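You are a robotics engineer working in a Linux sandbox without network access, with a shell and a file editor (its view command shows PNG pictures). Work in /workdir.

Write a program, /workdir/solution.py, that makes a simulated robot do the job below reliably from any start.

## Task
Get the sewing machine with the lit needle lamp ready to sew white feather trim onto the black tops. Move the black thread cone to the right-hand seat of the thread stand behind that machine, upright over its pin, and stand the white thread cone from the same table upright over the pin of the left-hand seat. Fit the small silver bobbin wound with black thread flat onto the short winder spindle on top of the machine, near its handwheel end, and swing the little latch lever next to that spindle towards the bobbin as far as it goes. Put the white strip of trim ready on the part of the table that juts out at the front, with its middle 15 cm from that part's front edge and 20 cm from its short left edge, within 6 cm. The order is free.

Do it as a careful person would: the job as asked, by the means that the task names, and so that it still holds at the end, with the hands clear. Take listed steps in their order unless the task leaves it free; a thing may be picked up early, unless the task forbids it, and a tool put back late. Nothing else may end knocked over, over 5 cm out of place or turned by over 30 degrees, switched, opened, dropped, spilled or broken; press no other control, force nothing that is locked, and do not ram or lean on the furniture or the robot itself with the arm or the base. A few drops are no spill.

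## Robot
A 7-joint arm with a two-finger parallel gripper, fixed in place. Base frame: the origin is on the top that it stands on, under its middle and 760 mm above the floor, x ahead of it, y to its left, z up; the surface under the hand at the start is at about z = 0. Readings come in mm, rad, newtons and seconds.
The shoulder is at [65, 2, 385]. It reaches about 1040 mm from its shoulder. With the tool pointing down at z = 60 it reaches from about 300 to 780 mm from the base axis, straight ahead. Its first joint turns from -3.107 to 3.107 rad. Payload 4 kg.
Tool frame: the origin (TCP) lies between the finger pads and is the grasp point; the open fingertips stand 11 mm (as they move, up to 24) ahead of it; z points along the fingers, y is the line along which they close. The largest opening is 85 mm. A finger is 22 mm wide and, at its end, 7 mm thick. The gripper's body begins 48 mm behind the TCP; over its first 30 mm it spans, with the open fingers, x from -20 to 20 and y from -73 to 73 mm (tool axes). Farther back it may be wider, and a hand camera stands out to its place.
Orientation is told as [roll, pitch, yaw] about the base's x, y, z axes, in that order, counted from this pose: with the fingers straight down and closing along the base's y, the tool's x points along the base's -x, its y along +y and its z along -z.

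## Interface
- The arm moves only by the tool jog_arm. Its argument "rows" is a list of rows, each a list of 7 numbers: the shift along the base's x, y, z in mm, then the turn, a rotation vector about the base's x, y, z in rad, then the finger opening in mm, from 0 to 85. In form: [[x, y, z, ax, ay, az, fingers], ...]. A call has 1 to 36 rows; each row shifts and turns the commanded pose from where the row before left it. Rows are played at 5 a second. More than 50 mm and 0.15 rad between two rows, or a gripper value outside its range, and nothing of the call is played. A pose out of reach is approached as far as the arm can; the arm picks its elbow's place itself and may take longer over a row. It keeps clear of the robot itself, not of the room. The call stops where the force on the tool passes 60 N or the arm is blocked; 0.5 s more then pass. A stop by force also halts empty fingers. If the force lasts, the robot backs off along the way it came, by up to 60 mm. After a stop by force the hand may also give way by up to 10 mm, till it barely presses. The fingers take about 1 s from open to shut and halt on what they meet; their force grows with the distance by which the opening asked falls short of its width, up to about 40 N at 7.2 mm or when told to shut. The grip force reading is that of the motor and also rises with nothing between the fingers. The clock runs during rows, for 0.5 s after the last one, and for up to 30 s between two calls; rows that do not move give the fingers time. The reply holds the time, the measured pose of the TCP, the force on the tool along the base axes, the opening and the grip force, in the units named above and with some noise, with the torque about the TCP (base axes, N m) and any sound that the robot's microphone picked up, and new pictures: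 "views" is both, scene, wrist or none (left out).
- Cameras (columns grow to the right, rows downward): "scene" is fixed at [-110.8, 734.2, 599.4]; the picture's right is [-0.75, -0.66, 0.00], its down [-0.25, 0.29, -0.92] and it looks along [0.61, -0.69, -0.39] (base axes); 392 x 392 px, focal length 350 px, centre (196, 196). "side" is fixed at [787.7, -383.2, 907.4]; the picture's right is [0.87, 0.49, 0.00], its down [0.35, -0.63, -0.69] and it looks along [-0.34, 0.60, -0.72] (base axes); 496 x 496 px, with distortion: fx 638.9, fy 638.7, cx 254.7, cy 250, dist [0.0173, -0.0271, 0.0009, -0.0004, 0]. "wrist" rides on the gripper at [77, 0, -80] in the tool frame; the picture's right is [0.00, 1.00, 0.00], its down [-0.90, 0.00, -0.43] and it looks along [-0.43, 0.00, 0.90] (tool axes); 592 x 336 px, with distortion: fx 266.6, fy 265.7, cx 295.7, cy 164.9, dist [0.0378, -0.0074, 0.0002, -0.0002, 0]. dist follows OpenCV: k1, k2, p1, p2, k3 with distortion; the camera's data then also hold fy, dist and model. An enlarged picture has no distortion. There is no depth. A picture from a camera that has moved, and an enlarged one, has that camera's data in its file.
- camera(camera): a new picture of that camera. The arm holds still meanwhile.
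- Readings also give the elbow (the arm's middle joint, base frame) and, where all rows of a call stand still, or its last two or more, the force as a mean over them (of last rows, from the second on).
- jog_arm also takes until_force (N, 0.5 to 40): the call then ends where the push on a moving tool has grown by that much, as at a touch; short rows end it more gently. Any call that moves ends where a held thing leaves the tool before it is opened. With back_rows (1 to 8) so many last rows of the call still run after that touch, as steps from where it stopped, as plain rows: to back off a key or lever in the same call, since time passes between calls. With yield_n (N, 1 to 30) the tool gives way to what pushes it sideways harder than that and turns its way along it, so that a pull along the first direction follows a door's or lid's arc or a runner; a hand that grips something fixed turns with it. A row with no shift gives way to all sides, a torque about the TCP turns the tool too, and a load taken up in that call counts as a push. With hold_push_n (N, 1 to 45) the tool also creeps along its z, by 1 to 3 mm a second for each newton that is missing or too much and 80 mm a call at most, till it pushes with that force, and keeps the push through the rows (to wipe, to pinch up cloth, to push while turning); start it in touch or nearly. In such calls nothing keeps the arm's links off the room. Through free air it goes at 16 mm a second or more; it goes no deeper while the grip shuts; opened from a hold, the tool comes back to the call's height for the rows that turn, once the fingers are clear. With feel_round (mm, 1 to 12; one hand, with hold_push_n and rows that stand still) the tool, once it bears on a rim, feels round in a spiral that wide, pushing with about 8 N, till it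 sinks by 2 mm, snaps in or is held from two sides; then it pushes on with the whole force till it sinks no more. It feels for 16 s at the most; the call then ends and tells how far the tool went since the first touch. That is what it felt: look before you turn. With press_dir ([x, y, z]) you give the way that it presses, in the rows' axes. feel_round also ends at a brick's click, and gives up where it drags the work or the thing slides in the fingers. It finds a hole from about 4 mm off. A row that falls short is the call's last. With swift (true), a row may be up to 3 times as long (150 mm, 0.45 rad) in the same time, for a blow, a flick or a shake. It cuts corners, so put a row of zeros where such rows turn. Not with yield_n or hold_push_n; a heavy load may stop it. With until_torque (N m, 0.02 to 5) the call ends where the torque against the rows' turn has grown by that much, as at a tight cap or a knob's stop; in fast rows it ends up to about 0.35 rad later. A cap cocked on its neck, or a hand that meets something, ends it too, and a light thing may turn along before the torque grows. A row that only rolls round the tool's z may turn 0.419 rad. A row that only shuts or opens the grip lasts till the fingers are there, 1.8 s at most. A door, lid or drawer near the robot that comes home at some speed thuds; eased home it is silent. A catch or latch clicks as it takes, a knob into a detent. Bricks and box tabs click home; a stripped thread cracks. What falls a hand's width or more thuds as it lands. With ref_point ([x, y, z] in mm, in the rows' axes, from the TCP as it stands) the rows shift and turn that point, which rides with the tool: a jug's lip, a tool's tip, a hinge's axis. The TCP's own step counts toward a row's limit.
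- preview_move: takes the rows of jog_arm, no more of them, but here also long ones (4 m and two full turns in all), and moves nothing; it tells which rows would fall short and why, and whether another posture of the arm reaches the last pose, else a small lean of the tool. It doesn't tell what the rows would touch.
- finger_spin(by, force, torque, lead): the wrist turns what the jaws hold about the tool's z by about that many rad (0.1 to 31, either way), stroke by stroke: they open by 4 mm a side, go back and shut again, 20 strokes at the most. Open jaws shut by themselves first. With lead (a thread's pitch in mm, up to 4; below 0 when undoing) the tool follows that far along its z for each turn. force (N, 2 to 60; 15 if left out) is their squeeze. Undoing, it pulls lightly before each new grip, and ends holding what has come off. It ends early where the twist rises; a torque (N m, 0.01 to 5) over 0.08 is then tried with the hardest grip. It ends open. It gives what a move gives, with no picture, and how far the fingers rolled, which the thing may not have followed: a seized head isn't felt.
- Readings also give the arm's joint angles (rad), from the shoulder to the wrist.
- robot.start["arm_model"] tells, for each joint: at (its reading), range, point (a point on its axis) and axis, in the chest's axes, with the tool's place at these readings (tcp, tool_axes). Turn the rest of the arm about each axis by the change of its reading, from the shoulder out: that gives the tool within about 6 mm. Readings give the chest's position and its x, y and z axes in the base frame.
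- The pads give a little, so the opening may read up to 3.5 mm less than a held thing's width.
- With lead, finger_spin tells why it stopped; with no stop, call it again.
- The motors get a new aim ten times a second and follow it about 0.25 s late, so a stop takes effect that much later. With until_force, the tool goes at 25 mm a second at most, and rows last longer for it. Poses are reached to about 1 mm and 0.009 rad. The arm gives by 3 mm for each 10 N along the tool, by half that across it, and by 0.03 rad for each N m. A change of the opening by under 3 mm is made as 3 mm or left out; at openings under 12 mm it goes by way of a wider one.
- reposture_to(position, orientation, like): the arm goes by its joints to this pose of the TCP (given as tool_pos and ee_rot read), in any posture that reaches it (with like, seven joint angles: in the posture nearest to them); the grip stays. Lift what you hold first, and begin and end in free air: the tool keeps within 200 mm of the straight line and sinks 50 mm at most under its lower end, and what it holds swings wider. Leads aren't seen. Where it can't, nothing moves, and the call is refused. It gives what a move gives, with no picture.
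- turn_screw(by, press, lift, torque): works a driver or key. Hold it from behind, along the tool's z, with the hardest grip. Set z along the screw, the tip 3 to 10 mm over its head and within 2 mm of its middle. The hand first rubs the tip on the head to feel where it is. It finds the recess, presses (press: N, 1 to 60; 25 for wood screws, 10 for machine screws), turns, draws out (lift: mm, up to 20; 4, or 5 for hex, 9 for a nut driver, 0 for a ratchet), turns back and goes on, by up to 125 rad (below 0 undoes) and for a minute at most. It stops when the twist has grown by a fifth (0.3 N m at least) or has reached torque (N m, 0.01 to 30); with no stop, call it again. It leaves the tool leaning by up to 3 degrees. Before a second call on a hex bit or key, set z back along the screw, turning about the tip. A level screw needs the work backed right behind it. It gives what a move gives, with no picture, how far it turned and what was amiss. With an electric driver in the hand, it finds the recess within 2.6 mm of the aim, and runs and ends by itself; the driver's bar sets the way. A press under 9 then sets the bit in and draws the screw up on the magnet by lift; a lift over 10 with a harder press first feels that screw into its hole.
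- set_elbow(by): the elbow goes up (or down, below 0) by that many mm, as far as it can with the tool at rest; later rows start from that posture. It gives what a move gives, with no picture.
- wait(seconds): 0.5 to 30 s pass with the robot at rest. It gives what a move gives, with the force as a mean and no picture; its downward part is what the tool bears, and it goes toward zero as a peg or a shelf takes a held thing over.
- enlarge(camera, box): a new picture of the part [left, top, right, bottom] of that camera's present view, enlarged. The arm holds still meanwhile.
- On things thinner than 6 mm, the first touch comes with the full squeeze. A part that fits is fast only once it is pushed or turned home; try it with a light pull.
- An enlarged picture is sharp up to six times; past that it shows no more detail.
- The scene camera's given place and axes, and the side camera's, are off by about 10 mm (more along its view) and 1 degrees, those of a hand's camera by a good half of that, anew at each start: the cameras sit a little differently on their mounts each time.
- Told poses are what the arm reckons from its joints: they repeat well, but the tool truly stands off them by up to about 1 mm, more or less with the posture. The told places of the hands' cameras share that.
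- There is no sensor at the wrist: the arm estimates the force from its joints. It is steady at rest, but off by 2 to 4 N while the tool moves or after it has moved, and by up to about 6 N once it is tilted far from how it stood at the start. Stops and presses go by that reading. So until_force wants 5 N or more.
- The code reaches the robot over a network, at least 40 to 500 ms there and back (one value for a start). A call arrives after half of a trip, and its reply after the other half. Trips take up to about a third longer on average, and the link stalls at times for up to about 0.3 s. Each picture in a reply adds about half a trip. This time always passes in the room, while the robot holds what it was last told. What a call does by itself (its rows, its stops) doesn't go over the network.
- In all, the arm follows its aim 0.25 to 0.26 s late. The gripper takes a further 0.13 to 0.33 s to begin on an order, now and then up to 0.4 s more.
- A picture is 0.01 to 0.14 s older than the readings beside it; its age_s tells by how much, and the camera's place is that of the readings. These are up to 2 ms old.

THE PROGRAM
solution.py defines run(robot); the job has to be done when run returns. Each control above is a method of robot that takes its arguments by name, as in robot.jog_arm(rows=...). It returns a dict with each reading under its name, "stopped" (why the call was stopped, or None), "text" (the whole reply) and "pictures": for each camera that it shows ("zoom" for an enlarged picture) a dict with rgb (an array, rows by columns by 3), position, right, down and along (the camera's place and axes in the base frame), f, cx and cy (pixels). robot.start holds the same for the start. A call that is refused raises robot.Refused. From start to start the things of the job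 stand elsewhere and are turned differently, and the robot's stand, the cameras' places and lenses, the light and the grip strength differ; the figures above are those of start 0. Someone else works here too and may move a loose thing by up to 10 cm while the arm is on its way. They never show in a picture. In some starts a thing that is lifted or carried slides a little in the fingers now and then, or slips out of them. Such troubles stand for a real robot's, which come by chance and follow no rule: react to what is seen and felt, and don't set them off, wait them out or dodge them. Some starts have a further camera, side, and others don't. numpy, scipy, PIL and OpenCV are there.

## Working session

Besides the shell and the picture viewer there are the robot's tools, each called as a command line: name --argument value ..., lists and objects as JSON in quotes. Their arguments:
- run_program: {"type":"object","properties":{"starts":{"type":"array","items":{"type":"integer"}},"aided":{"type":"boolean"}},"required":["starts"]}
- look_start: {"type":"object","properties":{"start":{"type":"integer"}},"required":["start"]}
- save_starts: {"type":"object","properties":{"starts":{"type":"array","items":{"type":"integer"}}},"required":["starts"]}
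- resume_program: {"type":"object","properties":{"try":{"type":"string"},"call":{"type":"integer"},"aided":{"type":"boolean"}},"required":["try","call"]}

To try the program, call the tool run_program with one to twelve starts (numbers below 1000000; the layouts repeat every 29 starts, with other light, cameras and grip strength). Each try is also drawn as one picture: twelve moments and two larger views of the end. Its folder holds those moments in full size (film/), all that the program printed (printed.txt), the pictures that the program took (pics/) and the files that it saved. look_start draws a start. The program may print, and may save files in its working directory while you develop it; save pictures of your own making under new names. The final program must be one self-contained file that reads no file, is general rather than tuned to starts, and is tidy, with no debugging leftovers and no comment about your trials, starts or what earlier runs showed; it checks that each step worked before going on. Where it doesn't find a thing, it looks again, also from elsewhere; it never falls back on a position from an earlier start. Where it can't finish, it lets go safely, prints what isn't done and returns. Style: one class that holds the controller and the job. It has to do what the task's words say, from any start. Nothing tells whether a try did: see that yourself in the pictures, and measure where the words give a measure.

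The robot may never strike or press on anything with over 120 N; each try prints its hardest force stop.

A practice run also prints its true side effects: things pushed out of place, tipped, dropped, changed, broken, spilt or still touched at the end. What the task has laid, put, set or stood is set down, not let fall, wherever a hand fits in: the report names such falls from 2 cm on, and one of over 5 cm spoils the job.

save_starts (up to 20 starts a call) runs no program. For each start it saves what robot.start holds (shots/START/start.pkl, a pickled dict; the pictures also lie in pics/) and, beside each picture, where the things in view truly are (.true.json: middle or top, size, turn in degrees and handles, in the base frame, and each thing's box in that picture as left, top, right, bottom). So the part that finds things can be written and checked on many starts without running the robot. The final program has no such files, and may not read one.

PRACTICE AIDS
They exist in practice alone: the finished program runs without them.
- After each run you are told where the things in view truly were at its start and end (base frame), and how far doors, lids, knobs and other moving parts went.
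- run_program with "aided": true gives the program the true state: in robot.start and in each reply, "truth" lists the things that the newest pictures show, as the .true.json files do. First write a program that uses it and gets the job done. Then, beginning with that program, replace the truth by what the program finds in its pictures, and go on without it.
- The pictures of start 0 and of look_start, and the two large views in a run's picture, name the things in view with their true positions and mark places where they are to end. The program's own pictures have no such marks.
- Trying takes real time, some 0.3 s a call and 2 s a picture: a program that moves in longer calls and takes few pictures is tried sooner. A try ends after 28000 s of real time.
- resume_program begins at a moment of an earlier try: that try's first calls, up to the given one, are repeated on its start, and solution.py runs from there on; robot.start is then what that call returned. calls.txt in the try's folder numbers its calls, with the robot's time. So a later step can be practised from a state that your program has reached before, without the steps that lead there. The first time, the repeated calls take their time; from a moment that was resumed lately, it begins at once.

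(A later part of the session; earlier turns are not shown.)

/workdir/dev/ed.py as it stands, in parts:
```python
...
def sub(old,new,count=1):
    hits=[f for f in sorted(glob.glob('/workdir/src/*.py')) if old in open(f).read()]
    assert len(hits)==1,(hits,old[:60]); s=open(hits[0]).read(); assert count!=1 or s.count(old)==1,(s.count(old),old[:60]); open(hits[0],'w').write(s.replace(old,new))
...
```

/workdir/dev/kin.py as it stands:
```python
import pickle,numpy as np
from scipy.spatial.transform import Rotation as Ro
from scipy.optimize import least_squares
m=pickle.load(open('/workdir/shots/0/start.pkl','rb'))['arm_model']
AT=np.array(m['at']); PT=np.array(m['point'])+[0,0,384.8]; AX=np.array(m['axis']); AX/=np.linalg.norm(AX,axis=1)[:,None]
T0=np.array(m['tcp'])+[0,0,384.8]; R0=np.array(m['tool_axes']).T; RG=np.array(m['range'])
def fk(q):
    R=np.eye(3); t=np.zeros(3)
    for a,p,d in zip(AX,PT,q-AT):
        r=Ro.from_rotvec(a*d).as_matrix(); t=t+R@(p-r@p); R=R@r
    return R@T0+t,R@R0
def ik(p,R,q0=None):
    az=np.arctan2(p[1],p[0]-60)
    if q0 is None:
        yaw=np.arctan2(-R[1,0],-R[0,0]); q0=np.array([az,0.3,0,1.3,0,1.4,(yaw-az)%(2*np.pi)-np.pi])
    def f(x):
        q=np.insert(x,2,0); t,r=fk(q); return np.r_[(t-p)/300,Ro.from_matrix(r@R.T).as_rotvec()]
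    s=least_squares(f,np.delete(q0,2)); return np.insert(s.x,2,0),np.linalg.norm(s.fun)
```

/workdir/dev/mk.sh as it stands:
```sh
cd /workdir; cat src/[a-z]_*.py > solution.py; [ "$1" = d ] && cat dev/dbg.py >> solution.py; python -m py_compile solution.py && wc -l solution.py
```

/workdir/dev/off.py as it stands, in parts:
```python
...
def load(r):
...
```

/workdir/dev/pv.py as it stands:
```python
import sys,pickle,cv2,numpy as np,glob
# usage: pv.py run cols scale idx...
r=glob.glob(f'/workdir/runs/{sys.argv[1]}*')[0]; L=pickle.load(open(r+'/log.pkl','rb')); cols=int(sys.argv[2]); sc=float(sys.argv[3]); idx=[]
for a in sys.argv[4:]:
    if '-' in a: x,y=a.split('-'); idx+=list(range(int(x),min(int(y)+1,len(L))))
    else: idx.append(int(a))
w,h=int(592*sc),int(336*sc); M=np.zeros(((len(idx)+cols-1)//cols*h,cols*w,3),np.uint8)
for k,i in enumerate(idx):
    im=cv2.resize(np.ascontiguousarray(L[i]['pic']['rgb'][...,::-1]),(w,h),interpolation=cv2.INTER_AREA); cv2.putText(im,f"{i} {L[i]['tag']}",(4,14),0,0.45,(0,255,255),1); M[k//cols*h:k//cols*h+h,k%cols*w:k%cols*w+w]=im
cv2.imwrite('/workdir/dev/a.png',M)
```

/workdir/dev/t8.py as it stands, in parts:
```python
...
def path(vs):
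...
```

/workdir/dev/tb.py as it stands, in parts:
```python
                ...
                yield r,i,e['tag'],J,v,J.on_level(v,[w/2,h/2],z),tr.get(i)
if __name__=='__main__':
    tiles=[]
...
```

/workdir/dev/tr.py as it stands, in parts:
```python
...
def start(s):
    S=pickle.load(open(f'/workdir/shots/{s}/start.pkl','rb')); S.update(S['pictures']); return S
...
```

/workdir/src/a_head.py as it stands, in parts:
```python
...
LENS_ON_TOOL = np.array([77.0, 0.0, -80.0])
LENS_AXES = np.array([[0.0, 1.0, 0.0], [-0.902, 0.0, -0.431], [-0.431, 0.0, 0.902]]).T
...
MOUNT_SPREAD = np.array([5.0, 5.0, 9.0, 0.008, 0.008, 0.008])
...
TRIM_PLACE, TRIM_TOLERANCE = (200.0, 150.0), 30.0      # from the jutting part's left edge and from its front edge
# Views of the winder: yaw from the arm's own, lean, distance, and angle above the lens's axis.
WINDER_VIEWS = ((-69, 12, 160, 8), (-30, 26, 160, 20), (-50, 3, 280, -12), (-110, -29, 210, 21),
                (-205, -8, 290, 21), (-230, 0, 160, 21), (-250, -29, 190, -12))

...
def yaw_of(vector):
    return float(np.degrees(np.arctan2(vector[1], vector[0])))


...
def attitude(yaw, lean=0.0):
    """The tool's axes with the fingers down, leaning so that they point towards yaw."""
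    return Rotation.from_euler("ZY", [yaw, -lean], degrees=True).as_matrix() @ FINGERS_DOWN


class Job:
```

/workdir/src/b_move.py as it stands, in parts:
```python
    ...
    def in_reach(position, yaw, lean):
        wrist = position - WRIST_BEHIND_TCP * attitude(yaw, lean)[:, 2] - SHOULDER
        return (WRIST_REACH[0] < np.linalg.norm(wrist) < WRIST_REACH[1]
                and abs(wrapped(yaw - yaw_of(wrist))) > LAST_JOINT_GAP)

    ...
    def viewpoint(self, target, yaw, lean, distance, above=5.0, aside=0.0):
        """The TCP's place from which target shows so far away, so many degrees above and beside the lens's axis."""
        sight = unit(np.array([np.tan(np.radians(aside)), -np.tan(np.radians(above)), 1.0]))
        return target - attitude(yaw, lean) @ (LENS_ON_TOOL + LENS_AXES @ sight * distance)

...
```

```bash
cd /workdir; grep -h "release fingers" runs/047*/log.txt runs/053*/log.txt runs/050*/log.txt| grep "w 2[6-9]" | cut -c1-160; tail -5 runs/053_start134/calls.txt; python - <<'E'
import pickle
d=pickle.load(open('/workdir/shots/0/start.pkl','rb'))
print(d.keys()); print(d['text'][:1500])
E
```

```text
 200.9   . release fingers [645.5, 274.5, 253.5] w 28.3    [('bobbin', [647.0, 272.0, 231.0], 0)] q 0.6 0.9 0.3 1.0 -0.1 1.2 1.9
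 187.5   . release fingers [644.9, 274.5, 253.6] w 27.5    [('bobbin', [647.0, 272.0, 231.0], 0)] q 0.6 0.9 0.3 1.0 -0.1 1.3 2.0
 153.5   . release fingers [645.5, 274.7, 253.9] w 27.8    [('bobbin', [647.0, 273.0, 231.0], 0)] q 0.6 0.9 0.3 1.0 -0.1 1.3 2.0
 198.2   . release fingers [646.5, 274.0, 253.6] w 28.4    [('bobbin', [647.0, 272.0, 231.0], 0)] q 0.6 0.9 0.3 0.9 -0.1 1.3 2.0
 151.5   . release fingers [680.4, 310.1, 254.1] w 27.5    [('bobbin', [682.0, 308.0, 231.0], 0)] q 0.6 1.1 0.3 0.6 -0.1 1.4 1.9
 223.4   . release fingers [646.7, 272.1, 254.3] w 28.1    [('bobbin', [647.0, 272.0, 231.0], 0)] q 0.6 0.9 0.3 0.9 -0.1 1.3 2.0
 148.3   . release fingers [646.8, 272.2, 253.9] w 28.4    [('bobbin', [647.0, 273.0, 231.0], 0)] q 0.6 0.9 0.3 0.9 -0.1 1.3 1.9
 207.5   . release fingers [645.9, 273.6, 253.5] w 28.3    [('bobbin', [647.0, 273.0, 231.0], 0)] q 0.7 0.9 0.4 1.0 -0.2 1.3 2.0
 207.8   . release fingers [680.7, 309.6, 254.5] w 28.3    [('bobbin', [682.0, 308.0, 231.0], 0)] q 0.6 1.1 0.3 0.6 -0.1 1.4 1.9
 186.4   . release fingers [644.7, 274.6, 253.7] w 28.4    [('bobbin', [647.0, 273.0, 231.0], 0)] q 0.6 0.9 0.3 1.0 -0.1 1.3 2.0
 156.3   . release fingers [645.4, 274.1, 253.3] w 28.4    [('bobbin', [647.0, 272.0, 231.0], 0)] q 0.6 0.9 0.3 1.0 -0.1 1.3 2.0
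 231.1   . release fingers [682.7, 309.0, 253.8] w 27.5    [('bobbin', [683.0, 308.0, 231.0], 180)] q 0.6 1.1 0.3 0.6 -0.2 1.5 1.9
 139.1   . release fingers [645.1, 275.2, 253.5] w 28.4    [('bobbin', [647.0, 273.0, 231.0], 0)] q 0.6 0.9 0.2 1.0 -0.1 1.3 1.9
 170.0   . release fingers [645.9, 274.4, 254.4] w 27.7    [('bobbin', [648.0, 272.0, 231.0], 0)] q 0.7 0.9 0.4 0.9 -0.2 1.3 2.0
 165.3   . release fingers [680.8, 308.7, 254.0] w 27.5    [('bobbin', [682.0, 307.0, 231.0], 0)] q 0.6 1.1 0.2 0.6 -0.1 1.5 1.9
 157.1   . release fingers [609.9, 238.8, 253.4] w 28.4    [('bobbin', [612.0, 237.0, 231.0], 0)] q 0.5 0.8 0.1 1.2 0.1 1.1 1.9
 158.1   . release fingers [681.3, 309.9, 254.1] w 28.1    [('bobbin', [682.0, 308.0, 231.0], 0)] q 0.6 1.1 0.3 0.6 -0.1 1.4 1.9
 160.5   . release fingers [646.1, 274.1, 253.4] w 28.1    [('bobbin', [647.0, 272.0, 231.0], 0)] q 0.6 0.9 0.3 0.9 -0.1 1.3 1.9
 150.1   . release fingers [645.5, 273.8, 254.1] w 27.5    [('bobbin', [648.0, 272.0, 231.0], 0)] q 0.6 0.9 0.3 1.0 -0.1 1.3 2.0
 170.4   . release fingers [645.6, 272.9, 253.8] w 27.6    [('bobbin', [647.0, 272.0, 231.0], 0)] q 0.6 0.9 0.3 1.0 -0.1 1.2 2.0
 179.2   . release fingers [646.4, 272.8, 253.6] w 28.3    [('bobbin', [647.0, 273.0, 231.0], 0)] q 0.6 0.9 0.3 1.0 -0.1 1.3 1.9
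 180.9   . release fingers [681.5, 309.0, 253.0] w 28.5     q 0.6 1.1 0.3 0.6 -0.1 1.4 1.9
 159.0   . release fingers [644.6, 274.9, 254.3] w 27.6    [('bobbin', [647.0, 272.0, 231.0], 0)] q 0.6 0.9 0.4 1.0 -0.2 1.3 2.0
 187.2   . release fingers [644.5, 274.5, 254.4] w 27.5    [('bobbin', [646.0, 272.0, 231.0], 0)] q 0.6 0.9 0.3 0.9 -0.1 1.3 2.0
 246.9   . release fingers [647.4, 272.1, 252.6] w 28.3    [('bobbin', [647.0, 272.0, 231.0], 0)] q 0.6 0.9 0.4 0.9 -0.2 1.3 2.0
 197.7   . release fingers [645.5, 275.5, 253.9] w 28.4    [('bobbin', [647.0, 273.0, 231.0], 0)] q 0.6 0.9 0.2 0.9 -0.1 1.3 1.9
175 245.0 s jog_arm
176 246.0 s jog_arm
177 248.5 s jog_arm
178 250.7 s jog_arm
179 250.8 s camera
dict_keys(['stopped', 'text', 'clock', 'tool_pos', 'ee_rot', 'ft_force', 'wrist_torque', 'gripper_width', 'grasp_force', 'joint angles', 'elbow', 'chest position', 'chest axes', 'pictures', 'arm_model'])
clock: 0.0
tool_pos: [375.0, 30.3, 576.9]
ee_rot: [0.0, -0.002, 0.0]
ft_force: [0.0, 0.0, 0.0]
wrist_torque: [0.0, 0.0, 0.0]
gripper_width: 85.1
grasp_force: 0.1
joint angles: [2.046, -0.449, 1.232, 1.307, 0.459, 1.953, 2.478]
elbow: [149.9, -152.8, 766.0]
chest position: [-0.1, -0.1, 384.8]
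chest axes: [[1.0, 0.0002, 0.0], [-0.0002, 1.0, 0.0], [0.0, 0.0, 1.0]]
```

```bash
cd /workdir; ls dev; cat > dev/pole.py <<'E'
import pickle,glob,sys,numpy as np
for f in sorted(sum([glob.glob(f'/workdir/runs/{a}*/log.pkl') for a in sys.argv[1:]],[])):
    L=pickle.load(open(f,'rb')); w=L[-1]['state']['winder']
    pole=np.array([690,-45])+w[:2]-[647,272]
    out=[]
    for i,e in enumerate(L):
        P=e['tcp']-e['axes'][:,2]*np.linspace(60,330,28)[:,None]
        d=np.linalg.norm(P[:,:2]-pole,axis=1)
        if d.min()<135: out.append(f"{i}:{e['tag'][:8]} {d.min():.0f}@{P[d.argmin(),2]:.0f}")
    print(f.split('/')[-2],np.round(w[:2]),out)
E
python dev/pole.py 053 047
```

```text
a.png
b.png
bak
base.py
c15.png
c16.png
c22.png
c23.png
c24.png
c25.png
d_see_old.py.txt
dbg.py
e1.py
e10.py
e11.py
e12.py
e13.py
e14.py
e15.py
e16.py
e17.py
e18.py
e19.py
e2.py
e3.py
e4.py
e5.py
e6.py
e7.py
e8.py
e9.py
ed.py
fs.py
fs2.py
fs3.py
fs4.py
fs5.py
g1.py
kin.py
land.py
land2.py
lg.py
m_scene_0.png
m_scene_12.png
m_scene_24.png
m_side_0.png
m_side_12.png
m_side_24.png
m_wrist_0.png
m_wrist_12.png
m_wrist_24.png
mk.sh
mm.py
mont.py
off.py
pv.py
q.py
res.py
sol_prev.py
t1.py
t10.py
t2.pkl
t2.py
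t20.py
t21.py
t22.py
t23.py
t24.py
t25.py
t26.py
t3.py
t30.py
t31.py
t32.py
t33.py
t4.py
t5.py
t6.py
t7.py
t8.py
t9.py
tb.py
tb2.py
tb3.py
te.pkl
te.py
te2.py
te3.py
tf.py
tf2.py
tr.py
ts.py
tt.py
which.txt
x1.py
x2.py
x3.py
x4.py
x5.py
x6.py
x7.py
047_start101 [648. 273.] ['6:calibrat 48@597', '16:look_at_ 122@503', '17:pick_con 100@463', '31:look_at_ 122@505']
047_start102 [646. 272.] ['6:calibrat 49@597', '16:look_at_ 122@504', '17:pick_con 100@461', '20:measure_ 134@497', '31:look_at_ 123@503']
047_start103 [646. 273.] ['6:calibrat 55@594', '16:look_at_ 121@503', '17:pick_con 99@463', '20:measure_ 134@494', '28:look_at_ 121@504']
047_start104 [648. 273.] ['6:calibrat 51@595', '16:look_at_ 124@504', '17:pick_con 99@462', '28:look_at_ 121@503']
047_start105 [682. 308.] ['6:calibrat 49@601', '16:look_at_ 123@503', '17:pick_con 98@461', '28:look_at_ 122@503']
047_start106 [648. 271.] ['6:calibrat 49@597', '16:look_at_ 123@504', '17:pick_con 100@464', '19:look_at_ 123@503', '20:pick_con 98@462', '34:look_at_ 122@505']
047_start107 [647. 271.] ['6:calibrat 53@595', '16:look_at_ 121@503', '17:pick_con 99@463', '20:measure_ 134@497', '28:look_at_ 121@504']
047_start108 [648. 270.] ['6:calibrat 54@596', '16:look_at_ 123@501', '17:pick_con 100@462', '20:measure_ 134@496', '31:look_at_ 121@501']
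047_start109 [682. 307.] ['5:calibrat 49@596', '15:look_at_ 123@503', '16:pick_con 99@463', '18:look_at_ 123@504', '19:pick_con 103@463', '30:look_at_ 122@504']
047_start110 [647. 273.] ['6:calibrat 51@602', '16:look_at_ 121@503', '17:pick_con 99@463', '20:measure_ 135@495', '28:look_at_ 122@504']
047_start111 [646. 272.] ['6:calibrat 49@597', '16:look_at_ 124@504', '17:pick_con 100@461', '28:look_at_ 124@504']
047_start112 [683. 308.] ['6:calibrat 49@593', '16:look_at_ 122@502', '17:pick_con 100@461', '19:look_at_ 122@503', '20:pick_con 102@462', '22:look_at_ 123@503', '23:pick_con 100@462', '34:look_at_ 122@503']
053_start125 [647. 272.] ['6:calibrat 50@594', '16:look_at_ 123@502', '17:pick_con 99@461', '28:look_at_ 122@501']
053_start126 [647. 274.] ['6:calibrat 52@599', '16:look_at_ 123@503', '17:pick_con 99@463', '28:look_at_ 122@503']
053_start127 [682. 306.] ['5:calibrat 50@597', '10:calibrat 50@596', '20:look_at_ 121@502', '21:pick_con 101@464', '24:measure_ 135@498', '32:look_at_ 121@503']
053_start128 [611. 237.] ['6:calibrat 55@598', '16:look_at_ 122@503', '17:pick_con 98@460', '20:measure_ 133@497', '28:look_at_ 120@502']
053_start129 [682. 309.] ['6:calibrat 48@603', '16:look_at_ 121@502', '17:pick_con 98@461', '20:measure_ 134@495', '28:look_at_ 122@503']
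053_start130 [648. 272.] ['6:calibrat 47@601', '16:look_at_ 123@503', '17:pick_con 100@462', '28:look_at_ 123@503']
053_start131 [646. 272.] ['6:calibrat 47@596', '16:look_at_ 123@503', '17:pick_con 100@464', '28:look_at_ 123@504']
053_start132 [647. 272.] ['6:calibrat 53@602', '16:look_at_ 122@505', '17:pick_con 100@463', '28:look_at_ 122@505']
053_start133 [647. 272.] ['6:calibrat 51@598', '16:look_at_ 123@503', '17:pick_con 100@462', '28:look_at_ 122@502']
053_start134 [684. 307.] ['6:calibrat 49@596', '16:look_at_ 121@500', '17:pick_con 99@464', '20:measure_ 134@496', '28:look_at_ 122@505']
053_start135 [647. 273.] ['6:calibrat 51@592', '16:look_at_ 122@502', '17:pick_con 100@464', '28:look_at_ 122@503']
053_start136 [648. 271.] ['6:calibrat 52@600', '16:look_at_ 121@502', '17:pick_con 98@460', '20:measure_ 135@496', '28:look_at_ 121@502']
```

```bash
cd /workdir; grep -l "WINDER_VIEWS\|calibrat" dev/*.py; cat dev/off.py; cat dev/ed.py; sed -n 1,24p runs/053_start125/log.txt | cut -c1-200; python dev/pv.py 053_start125 4 0.6 3-9
```

```text
dev/e10.py
dev/sol_prev.py
dev/t3.py
dev/t4.py
dev/t5.py
dev/t7.py
import pickle,glob,numpy as np,cv2,time,os,re
np.set_printoptions(precision=2,suppress=True,linewidth=170)
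src=''.join(open(f).read() for f in sorted(glob.glob('/workdir/src/[a-y]_*.py')))
exec(compile(src,'src','exec'))
RUNS=['010_start12']+['011_start%d'%s for s in (1,2,4,6,7,41)]
def load(r):
    L=pickle.load(open(f'/workdir/runs/{r}/log.pkl','rb')); J=Job.__new__(Job); J.mount=np.zeros(6)
    J.tip_length=lambda w=None: 11+13*(1-(J.width/85)**2.6)
    Vs={}
    for e in L:
        if e['cam']!='wrist': continue
        J.width=e['w'] or 0; v=J.as_view(e['pic']); v.truth=e['truth']; v.e=e; Vs.setdefault(e['tag'],[]).append(v)
    T={}
    for e in L:
        for t in e['truth'] or []:
            if t['name']=='winder spindle' and 'top' not in t: continue
            T.setdefault(t['name'],t)
    return J,Vs,T
def logged(run):
    r=sorted(glob.glob(f'/workdir/runs/{run}*'.replace('/*','')))[0]; L=pickle.load(open(r+'/log.pkl','rb')); J=Job.__new__(Job)
    def view(i):
        e=L[i]; J.width=e['w']; J.mount=e['mount']; J.tcp=e['tcp']; J.axes=e['axes']
        for k,x in e['state'].items(): setattr(J,k,x)
        return J.as_view(e['pic'])
    return J,L,view
import glob
def sub(old,new,count=1):
    hits=[f for f in sorted(glob.glob('/workdir/src/*.py')) if old in open(f).read()]
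    assert len(hits)==1,(hits,old[:60]); s=open(hits[0]).read(); assert count!=1 or s.count(old)==1,(s.count(old),old[:60]); open(hits[0],'w').write(s.replace(old,new))
def fn(name,new):
    """replace method `name` (up to the next def / section line) by new text"""
    import re
    for f in sorted(glob.glob('/workdir/src/*.py')):
        s=open(f).read(); m=re.search(r'(    @staticmethod\n)?    def '+name+r'\(',s)
        if m:
            n=re.search(r'\n    (def |@|# ---)',s[m.end():]); end=m.end()+n.start()+1 if n else len(s)
            open(f,'w').write(s[:m.start()]+(new.strip('\n')+'\n\n' if new.strip() else '')+s[end:]); return
    raise KeyError(name)
   0.0   . __init__ __init__ [335.1, 328.4, 530.1] w 85.3     q 0.9 0.3 0.1 1.1 -0.0 1.7 2.3
   1.9   . _run_code take_posture [389.4, 239.8, 519.7] w 85.3     q 0.8 0.2 0.2 1.2 -0.1 1.7 1.8
   3.0   . _run_code take_posture [390.2, 240.1, 520.0] w 85.3     q 0.8 0.2 0.2 1.2 -0.0 1.7 1.8
   4.2   . travel move [389.6, 239.7, 520.4] w 85.3     q 0.5 0.3 0.2 1.2 -0.4 1.8 2.0
   4.2 PIC 0 find_table
   4.2 = table_in [-44.91, [493.67, 660.01, -0.0]]
   5.7   . travel move [549.7, 273.0, 449.7] w 85.3     q 0.6 0.7 0.2 0.8 -0.2 1.7 1.9
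   5.7 PIC 1 look_from_each
   7.1   . travel move [510.0, 156.2, 450.0] w 85.3     q 0.4 0.4 0.2 1.2 -0.1 1.6 2.1
   7.1 PIC 2 look_from_each
   7.1 = sweep_for_rings [[0.74, [654.2, 275.01, 222.0]], [0.46, [525.8, 185.01, 276.0]]]
  10.0   . calibrate_on_winder move [663.8, 265.9, 298.4] w 85.3     q 0.6 0.9 0.3 0.8 -0.0 1.4 1.9
  10.0 PIC 3 calibrate_on_winder
  10.0 = adjust_mount 0.0
  11.8   . calibrate_on_winder move [670.5, 271.8, 326.3] w 85.3     q 0.6 0.7 0.2 1.3 0.2 0.9 2.4
  11.8 PIC 4 calibrate_on_winder
  11.8 = adjust_mount 0.2
  13.5   . calibrate_on_winder move [556.9, 318.4, 363.7] w 85.3     q 0.7 0.7 0.2 1.0 -0.1 1.4 2.1
  13.5 PIC 5 calibrate_on_winder
  13.5 = adjust_mount 0.2
  16.1   . calibrate_on_winder move [653.4, 157.2, 306.1] w 85.3     q 0.1 0.8 0.2 1.1 -0.6 1.4 1.8
  16.1 PIC 6 calibrate_on_winder
  16.1 = adjust_mount 0.2
  19.6   . calibrate_on_winder move [564.6, 274.7, 425.8] w 85.3     q 0.9 0.6 0.8 1.1 -0.4 1.5 -0.3
```

```bash
cd /workdir/dev; cat > cal.py <<'E'
from off import *
import kin
J=Job.__new__(Job)
POLE=np.array([43,-317,0.]); 
def pose(w,v):
    turn,lean,dist,above=v; yaw=yaw_of(w)+turn
    return J.viewpoint(w,yaw,lean,dist,above),yaw,lean
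def clear(w,a,b):
    m=1e9
    for t in np.linspace(0,1,15):
        p,yaw,lean=[(1-t)*np.array(x)+t*np.array(y) for x,y in zip(a,b)]
        P=p-attitude(yaw,lean)[:,2]*np.linspace(0,330,12)[:,None]
        m=min(m,np.linalg.norm((P-w-POLE)[:,:2],axis=1).min())
    return m
def cov(w,views):
    H=np.diag(np.r_[1/MOUNT_SPREAD**2,np.zeros(3)]); n=0
    for v in views:
        p,yaw,lean=pose(w,v)
        if not J.in_reach(p,yaw,lean): continue
        n+=1; R=attitude(yaw,lean); A=R@LENS_AXES; o=p+R@LENS_ON_TOOL; d=w-o; D=np.linalg.norm(d); u=d/D
        K=np.array([[0,-d[2],d[1]],[d[2],0,-d[0]],[-d[1],d[0],0]])
        G=np.c_[-A,K@A,np.eye(3)]
        W=(np.eye(3)-np.outer(u,u))/0.45**2+np.outer(u,u)/4**2
        H+=G.T@W@G
    C=np.linalg.inv(H); return C,n
Ws=[np.array([647+s,272+s,226.]) for s in(-35.4,0,35.4)]
def report(views):
    for w in Ws:
        C,n=cov(w,views); s=np.sqrt(np.diag(C)); ps=[pose(w,v) for v in views]; ps=[p for p in ps if J.in_reach(*p)]
        print(n,s[:3],np.degrees(s[3:6]),s[6:],[int(clear(w,a,b)) for a,b in zip(ps,ps[1:])])
if __name__=='__main__':
    V=list(WINDER_VIEWS); report(V); print('without'); report(V[:3]+V[4:])
    res=[]
    for v in itertools.product(range(-190,-60,10),range(-32,33,4),(160,190,220,260),(-12,0,10,21)):
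        ok=True; sc=0
        for w in Ws:
            p=pose(w,v)
            if not J.in_reach(*p) or p[0][2]<w[2]+65: ok=False;break
            pr=[q for q in [pose(w,u) for u in V[:3]] if J.in_reach(*q)][-1]
            if min(clear(w,pr,p),clear(w,p,pose(w,V[4])))<135: ok=False;break
            C,n=cov(w,V[:3]+[v]+V[4:]); sc+=np.trace(C[:3,:3])+np.trace(C[6:,6:])*2
        if ok: res.append((sc/3,v))
    res.sort()
    for sc,v in res[:25]:
        q=[np.degrees(kin.ik(pose(w,v)[0],attitude(*pose(w,v)[1:]))[0][5]).round() for w in Ws]
        print(round(sc,2),v,pose(Ws[1],v)[0],q)
    print(np.mean([np.trace(cov(w,V)[0][:3,:3])+2*np.trace(cov(w,V)[0][6:,6:]) for w in Ws]))
E
python cal.py
```

```text
7 [0.67 0.77 0.77] [0.18 0.18 0.17] [0.21 0.19 0.65] [309, 314, 55, 55, 346, 320]
7 [0.67 0.77 0.77] [0.18 0.18 0.17] [0.21 0.19 0.65] [309, 315, 51, 51, 343, 320]
7 [0.67 0.77 0.77] [0.18 0.18 0.17] [0.21 0.19 0.65] [309, 315, 47, 47, 341, 320]
without
6 [0.7  1.06 0.92] [0.18 0.19 0.19] [0.4  0.28 1.68] [309, 314, 346, 346, 320]
6 [0.7  1.06 0.92] [0.18 0.19 0.19] [0.41 0.28 1.68] [309, 315, 343, 343, 320]
6 [0.7  1.06 0.92] [0.18 0.19 0.19] [0.41 0.27 1.68] [309, 315, 341, 341, 320]
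2.69 (-140, -32, 190, 10) [611.93 203.76 299.51] [np.float64(41.0), np.float64(43.0), np.float64(46.0)]
2.79 (-130, -28, 190, 10) [625.89 203.78 304.68] [np.float64(51.0), np.float64(54.0), np.float64(58.0)]
2.79 (-140, -32, 220, 21) [590.18 161.42 312.5 ] [np.float64(44.0), np.float64(46.0), np.float64(48.0)]
2.8 (-130, -32, 190, 0) [633.91 229.7  306.09] [np.float64(50.0), np.float64(53.0), np.float64(57.0)]
2.81 (-140, -28, 190, 21) [598.53 177.68 293.45] [np.float64(42.0), np.float64(45.0), np.float64(48.0)]
2.81 (-150, -32, 190, 10) [600.61 210.88 299.51] [np.float64(32.0), np.float64(34.0), np.float64(37.0)]
2.83 (-140, -32, 220, 10) [608.05 196.2  328.27] [np.float64(45.0), np.float64(47.0), np.float64(50.0)]
2.89 (-150, -32, 220, 21) [571.84 172.97 312.5 ] [np.float64(35.0), np.float64(36.0), np.float64(38.0)]
2.91 (-140, -28, 190, 10) [614.36 208.48 304.68] [np.float64(43.0), np.float64(46.0), np.float64(50.0)]
2.91 (-130, -24, 190, 21) [617.11 175.44 300.69] [np.float64(53.0), np.float64(56.0), np.float64(60.0)]
2.92 (-150, -28, 190, 21) [582.89 187.53 293.45] [np.float64(34.0), np.float64(36.0), np.float64(39.0)]
2.93 (-120, -28, 190, 0) [642.17 233.72 308.98] [np.float64(59.0), np.float64(63.0), np.float64(68.0)]
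2.94 (-140, -32, 190, 0) [626.76 232.62 306.09] [np.float64(41.0), np.float64(44.0), np.float64(47.0)]
2.94 (-130, -28, 220, 10) [623.97 197.6  333.96] [np.float64(56.0), np.float64(58.0), np.float64(62.0)]
2.95 (-130, -32, 220, 0) [632.91 226.48 335.89] [np.float64(54.0), np.float64(56.0), np.float64(60.0)]
2.96 (-160, -32, 190, 10) [590.71 219.87 299.51] [np.float64(23.0), np.float64(25.0), np.float64(29.0)]
2.96 (-150, -32, 220, 10) [595.48 204.12 328.27] [np.float64(36.0), np.float64(38.0), np.float64(40.0)]
2.98 (-100, -20, 190, 10) [660.24 213.72 313.85] [np.float64(76.0), np.float64(82.0), np.float64(92.0)]
2.98 (-140, -28, 220, 21) [593.07 167.06 320.96] [np.float64(46.0), np.float64(48.0), np.float64(51.0)]
3.0 (-100, -24, 190, 0) [654.25 240.11 311.47] [np.float64(75.0), np.float64(81.0), np.float64(90.0)]
3.0 (-100, -32, 190, -12) [648.01 267.54 306.4 ] [np.float64(74.0), np.float64(79.0), np.float64(87.0)]
3.01 (-160, -32, 220, 21) [555.78 187.53 312.5 ] [np.float64(25.0), np.float64(26.0), np.float64(28.0)]
3.03 (-140, -24, 190, 21) [600.8  182.09 300.69] [np.float64(45.0), np.float64(48.0), np.float64(52.0)]
3.03 (-130, -24, 190, 10) [627.56 209.19 309.47] [np.float64(53.0), np.float64(57.0), np.float64(62.0)]
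3.04 (-140, -32, 260, 21) [581.75 145.02 347.99] [np.float64(50.0), np.float64(51.0), np.float64(52.0)]
2.6438050296482496
```

```bash
cd /workdir/dev; python - <<'E'
from ed import *
sub("(-110, -29, 210, 21)","(-130, -28, 190, 10)")
sub("# Views of the winder: yaw from the arm's own, lean, distance, and angle above the lens's axis.\n",
    "# Views of the winder: yaw from the arm's own, lean, distance, and angle above the lens's axis.\n# All of them keep the wrist clear of the thread stand's pole.\n")
E
python - <<'E'
import sys; sys.path.insert(0,'/workdir/dev')
from cal import *
report(list(WINDER_VIEWS))
E
cd ..; sh dev/mk.sh d
```

```text
7 [0.66 0.71 0.74] [0.17 0.18 0.18] [0.24 0.19 0.75] [309, 314, 155, 155, 346, 320]
7 [0.66 0.71 0.74] [0.17 0.18 0.18] [0.24 0.19 0.75] [309, 315, 149, 149, 343, 320]
7 [0.66 0.71 0.74] [0.17 0.18 0.18] [0.24 0.18 0.75] [309, 315, 144, 144, 341, 320]
1153 solution.py
```

run_program --starts '[137,138,139,140,141,142,143,144,145,146,147,148]' --aided true

```text
start 137: the program ran to its end; ended at 267 s after 196 calls; force stops 0; side effects: none; picture: runs/054_start137/film.png
truly, at the start (base frame, mm): thread cone middle [725.0, 32.0, 318.0], turned -135.0 degrees; thread stand second seat top [583.0, -67.0, 260.0], turned -135.0 degrees; thread cone middle [377.0, 285.0, 58.0], turned 149.0 degrees; thread stand first seat top [725.0, 32.0, 260.0], turned -135.0 degrees; bobbin middle [467.0, 347.0, 5.0], turned -36.0 degrees; winder spindle top [647.0, 272.0, 226.0], turned -135.0 degrees; bobbin winder latch middle [629.0, 248.0, 233.0], turned to 0.0 degrees (shut 0.0, open 26.0); feather trim middle [212.0, 141.0, 1.0], its own corners [[114.0, 222.0, 1.0], [296.0, 46.0, 2.0], [315.0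, 70.0, 1.0], [137.0, 241.0, 1.0]], 100% lying open; sewing table front strip top [134.0, 120.0, 0.0], turned -135.0 degrees; power switch middle [561.0, 277.0, 176.0], turned to 14.0 degrees (shut -14.0, open 14.0); needle lamp button middle [585.0, 300.0, 176.0], slid to -0.0 (shut 0.0, open 3.0); winder spindle middle [647.0, 272.0, 225.0], turned to 0.0 degrees (shut 0.0, open 360.0); sew button middle [606.0, 321.0, 176.0], slid to -0.0 (shut 0.0, open 3.0)
truly, at the end (base frame, mm): thread cone middle [583.0, -66.0, 318.0], turned -135.0 degrees; thread stand second seat top [583.0, -67.0, 260.0], turned -135.0 degrees; thread cone middle [726.0, 31.0, 318.0], turned 147.0 degrees; thread stand first seat top [725.0, 32.0, 260.0], turned -135.0 degrees; bobbin middle [647.0, 273.0, 231.0], turned -23.0 degrees; winder spindle top [647.0, 272.0, 226.0], turned -135.0 degrees; bobbin winder latch middle [635.0, 251.0, 233.0], turned to 26.0 degrees (shut 0.0, open 26.0); feather trim middle [457.0, 417.0, 1.0], its own corners [[373.0, 321.0, 1.0], [555.0, 497.0, 1.0], [532.0, 516.0, 1.0], [355.0, 344.0, 1.0]], 100% lying open; sewing table front strip top [134.0, 120.0, 0.0], turned -135.0 degrees; sew button middle [606.0, 321.0, 176.0], slid to -0.0 (shut 0.0, open 3.0); needle lamp button middle [585.0, 300.0, 176.0], slid to -0.0 (shut 0.0, open 3.0); power switch middle [561.0, 277.0, 176.0], turned to 14.0 degrees (shut -14.0, open 14.0); winder spindle middle [647.0, 272.0, 225.0], turned to 15.2 degrees (shut 0.0, open 360.0); stitch length dial middle [582.0, 295.0, 98.0], turned to 0.0 degrees (shut -90.0, open 90.0); pre-tension knob middle [760.0, 462.0, 188.0], turned to 90.0 degrees (shut 0.0, open 180.0); handwheel middle [547.0, 172.0, 150.0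], turned to 0.0 degrees (shut 0.0, open 360.0)
truly, parts that move: bobbin winder latch turns from 0 (shut) to 26 (open) degrees: 0 at the start, 0 to 26 on the way, 26 at the end; power switch turns from -14 (shut) to 14 (open) degrees: 14 at the start, 14 to 14 on the way, 14 at the end; needle lamp button slides from 0 (shut) to 3 (open) mm: -0 at the start, -0 to -0 on the way, -0 at the end; winder spindle turns from 0 (shut) to 360 (open) degrees: 0 at the start, 0 to 15.3 on the way, 15.2 at the end; sew button slides from 0 (shut) to 3 (open) mm: -0 at the start, -0 to -0 on the way, -0 at the end; handwheel turns from 0 (shut) to 360 (open) degrees: 0 at the start, 0 to 0 on the way, 0 at the end; stitch length dial turns from -90 (shut) to 90 (open) degrees: 0 at the start, 0 to 0 on the way, 0 at the end; reverse lever turns from 0 (shut) to 24 (open) degrees: -0 at the start, -0 to -0 on the way, -0 at the end
the white cone: it slipped out of the fingers
the bobbin: it is no longer where it was
The machine is ready.
 266.9 mount [ 0.9  0.1 -9.3] [0.1 0.2 0.1] winder [647.2 273.1 227.5] seats {'right': [582.9, -66.7, 260.1], 'left': [724.6, 32.6, 260.1]} cpu 14

start 138: the program ran to its end; ended at 206 s after 152 calls; force stops 0; side effects: none; picture: runs/054_start138/film.png
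truly, at the start (base frame, mm): thread cone middle [760.0, 67.0, 318.0], turned -135.0 degrees; thread stand second seat top [619.0, -32.0, 260.0], turned -135.0 degrees; thread cone middle [380.0, 307.0, 58.0], turned -171.0 degrees; thread stand first seat top [760.0, 67.0, 260.0], turned -135.0 degrees; bobbin middle [456.0, 400.0, 5.0], turned -168.0 degrees; winder spindle top [682.0, 308.0, 226.0], turned -135.0 degrees; bobbin winder latch middle [664.0, 283.0, 233.0], turned to 0.0 degrees (shut 0.0, open 26.0); feather trim middle [247.0, 177.0, 1.0], its own corners [[149.0, 257.0, 1.0], [332.0, 82.0, 2.0], [350.0, 106.0, 1.0], [172.0, 276.0, 1.0]], 100% lying open; sewing table front strip top [170.0, 156.0, 0.0], turned -135.0 degrees
truly, at the end (base frame, mm): thread cone middle [618.0, -32.0, 318.0], turned -135.0 degrees; thread stand second seat top [619.0, -32.0, 260.0], turned -135.0 degrees; thread cone middle [761.0, 66.0, 318.0], turned -172.0 degrees; thread stand first seat top [760.0, 67.0, 260.0], turned -135.0 degrees; bobbin middle [682.0, 307.0, 231.0], turned -160.0 degrees; winder spindle top [682.0, 308.0, 226.0], turned -135.0 degrees; bobbin winder latch middle [670.0, 286.0, 233.0], turned to 26.0 degrees (shut 0.0, open 26.0); feather trim middle [492.0, 449.0, 1.0], its own corners [[405.0, 358.0, 1.0], [596.0, 520.0, 1.0], [575.0, 542.0, 1.0], [388.0, 382.0, 1.0]], 100% lying open; sewing table front strip top [170.0, 156.0, 0.0], turned -135.0 degrees; power switch middle [596.0, 312.0, 176.0], turned to 14.0 degrees (shut -14.0, open 14.0); needle lamp button middle [621.0, 335.0, 176.0], slid to -0.0 (shut 0.0, open 3.0); sew button middle [641.0, 356.0, 176.0], slid to -0.0 (shut 0.0, open 3.0); winder spindle middle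 [682.0, 308.0, 225.0], turned to 0.2 degrees (shut 0.0, open 360.0); handwheel middle [582.0, 207.0, 150.0], turned to 0.0 degrees (shut 0.0, open 360.0); stitch length dial middle [617.0, 331.0, 98.0], turned to 0.0 degrees (shut -90.0, open 90.0); reverse lever middle [588.0, 332.0, 56.0], turned to -0.0 degrees (shut 0.0, open 24.0)
truly, parts that move: bobbin winder latch turns from 0 (shut) to 26 (open) degrees: 0 at the start, 0 to 26 on the way, 26 at the end; power switch turns from -14 (shut) to 14 (open) degrees: 14 at the start, 14 to 14 on the way, 14 at the end; handwheel turns from 0 (shut) to 360 (open) degrees: 0 at the start, 0 to 0 on the way, 0 at the end; winder spindle turns from 0 (shut) to 360 (open) degrees: 0 at the start, 0 to 0.2 on the way, 0.2 at the end; needle lamp button slides from 0 (shut) to 3 (open) mm: -0 at the start, -0 to -0 on the way, -0 at the end; sew button slides from 0 (shut) to 3 (open) mm: -0 at the start, -0 to -0 on the way, -0 at the end; stitch length dial turns from -90 (shut) to 90 (open) degrees: 0 at the start, 0 to 0 on the way, 0 at the end; pre-tension knob turns from 0 (shut) to 180 (open) degrees: 90 at the start, 90 to 90 on the way, 90 at the end
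The machine is ready.
 206.2 mount [1.9 2.  6.5] [-0.3 -0.2 -0.2] winder [682.1 308.  226.7] seats {'right': [618.9, -32.8, 259.2], 'left': [759.8, 67.1, 261.0]} cpu 9

start 139: the program ran to its end; ended at 327 s after 194 calls; force stops 0; side effects: none; picture: runs/054_start139/film.png
truly, at the start (base frame, mm): thread cone middle [725.0, 32.0, 318.0], turned -135.0 degrees; thread stand second seat top [583.0, -67.0, 260.0], turned -135.0 degrees; thread cone middle [363.0, 332.0, 58.0], turned -156.0 degrees; thread stand first seat top [725.0, 32.0, 260.0], turned -135.0 degrees; bobbin middle [478.0, 371.0, 5.0], turned 19.0 degrees; winder spindle top [647.0, 272.0, 226.0], turned -135.0 degrees; bobbin winder latch middle [629.0, 248.0, 233.0], turned to 0.0 degrees (shut 0.0, open 26.0); feather trim middle [212.0, 141.0, 1.0], its own corners [[114.0, 222.0, 1.0], [296.0, 46.0, 2.0], [315.0, 70.0, 1.0], [137.0, 241.0, 1.0]], 100% lying open; sewing table front strip top [134.0, 120.0, 0.0], turned -135.0 degrees
truly, at the end (base frame, mm): thread cone middle [584.0, -67.0, 318.0], turned -135.0 degrees; thread stand second seat top [583.0, -67.0, 260.0], turned -135.0 degrees; thread cone middle [726.0, 32.0, 318.0], turned -157.0 degrees; thread stand first seat top [725.0, 32.0, 260.0], turned -135.0 degrees; bobbin middle [647.0, 272.0, 231.0], turned 22.0 degrees; winder spindle top [647.0, 272.0, 226.0], turned -135.0 degrees; bobbin winder latch middle [635.0, 251.0, 233.0], turned to 26.0 degrees (shut 0.0, open 26.0); feather trim middle [458.0, 418.0, 1.0], its own corners [[370.0, 328.0, 1.0], [561.0, 491.0, 1.0], [540.0, 512.0, 1.0], [353.0, 352.0, 1.0]], 100% lying open; sewing table front strip top [134.0, 120.0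, 0.0], turned -135.0 degrees; sew button middle [606.0, 321.0, 176.0], slid to -0.0 (shut 0.0, open 3.0); needle lamp button middle [585.0, 300.0, 176.0], slid to -0.0 (shut 0.0, open 3.0); power switch middle [561.0, 277.0, 176.0], turned to 14.0 degrees (shut -14.0, open 14.0); winder spindle middle [647.0, 272.0, 225.0], turned to 11.7 degrees (shut 0.0, open 360.0); stitch length dial middle [582.0, 295.0, 98.0], turned to 0.0 degrees (shut -90.0, open 90.0); pre-tension knob middle [760.0, 462.0, 188.0], turned to 90.0 degrees (shut 0.0, open 180.0); handwheel middle [547.0, 172.0, 150.0], turned to 0.0 degrees (shut 0.0, open 360.0)
truly, parts that move: bobbin winder latch turns from 0 (shut) to 26 (open) degrees: 0 at the start, 0 to 26 on the way, 26 at the end; power switch turns from -14 (shut) to 14 (open) degrees: 14 at the start, 14 to 14 on the way, 14 at the end; winder spindle turns from 0 (shut) to 360 (open) degrees: 0 at the start, -1.1 to 12.8 on the way, 11.7 at the end; needle lamp button slides from 0 (shut) to 3 (open) mm: -0 at the start, -0 to -0 on the way, -0 at the end; handwheel turns from 0 (shut) to 360 (open) degrees: 0 at the start, 0 to 0 on the way, 0 at the end; sew button slides from 0 (shut) to 3 (open) mm: -0 at the start, -0 to -0 on the way, -0 at the end; stitch length dial turns from -90 (shut) to 90 (open) degrees: 0 at the start, 0 to 0 on the way, 0 at the end; pre-tension knob turns from 0 (shut) to 180 (open) degrees: 90 at the start, 90 to 90 on the way, 90 at the end
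the bobbin: it is no longer where it was
The machine is ready.
 326.3 mount [ 0.3 -2.  -5.4] [-0.1 -0.2  0.3] winder [647.  272.8 227.1] seats {'right': [582.6, -66.0, 260.8], 'left': [724.3, 33.0, 261.4]} cpu 14

start 140: the program ran to its end; ended at 284 s after 185 calls; force stops 0; side effects: none; picture: runs/054_start140/film.png
truly, at the start (base frame, mm): thread cone middle [725.0, 32.0, 318.0], turned -135.0 degrees; thread stand second seat top [583.0, -67.0, 260.0], turned -135.0 degrees; thread cone middle [445.0, 289.0, 58.0], turned 58.0 degrees; thread stand first seat top [725.0, 32.0, 260.0], turned -135.0 degrees; bobbin middle [387.0, 422.0, 5.0], turned -106.0 degrees; winder spindle top [647.0, 272.0, 226.0], turned -135.0 degrees; bobbin winder latch middle [629.0, 248.0, 233.0], turned to 0.0 degrees (shut 0.0, open 26.0); feather trim middle [212.0, 141.0, 1.0], its own corners [[114.0, 222.0, 1.0], [296.0, 46.0, 2.0], [315.0, 70.0, 1.0], [137.0, 241.0, 1.0]], 100% lying open; sewing table front strip top [134.0, 120.0, 0.0], turned -135.0 degrees; power switch middle [561.0, 277.0, 176.0], turned to 14.0 degrees (shut -14.0, open 14.0)
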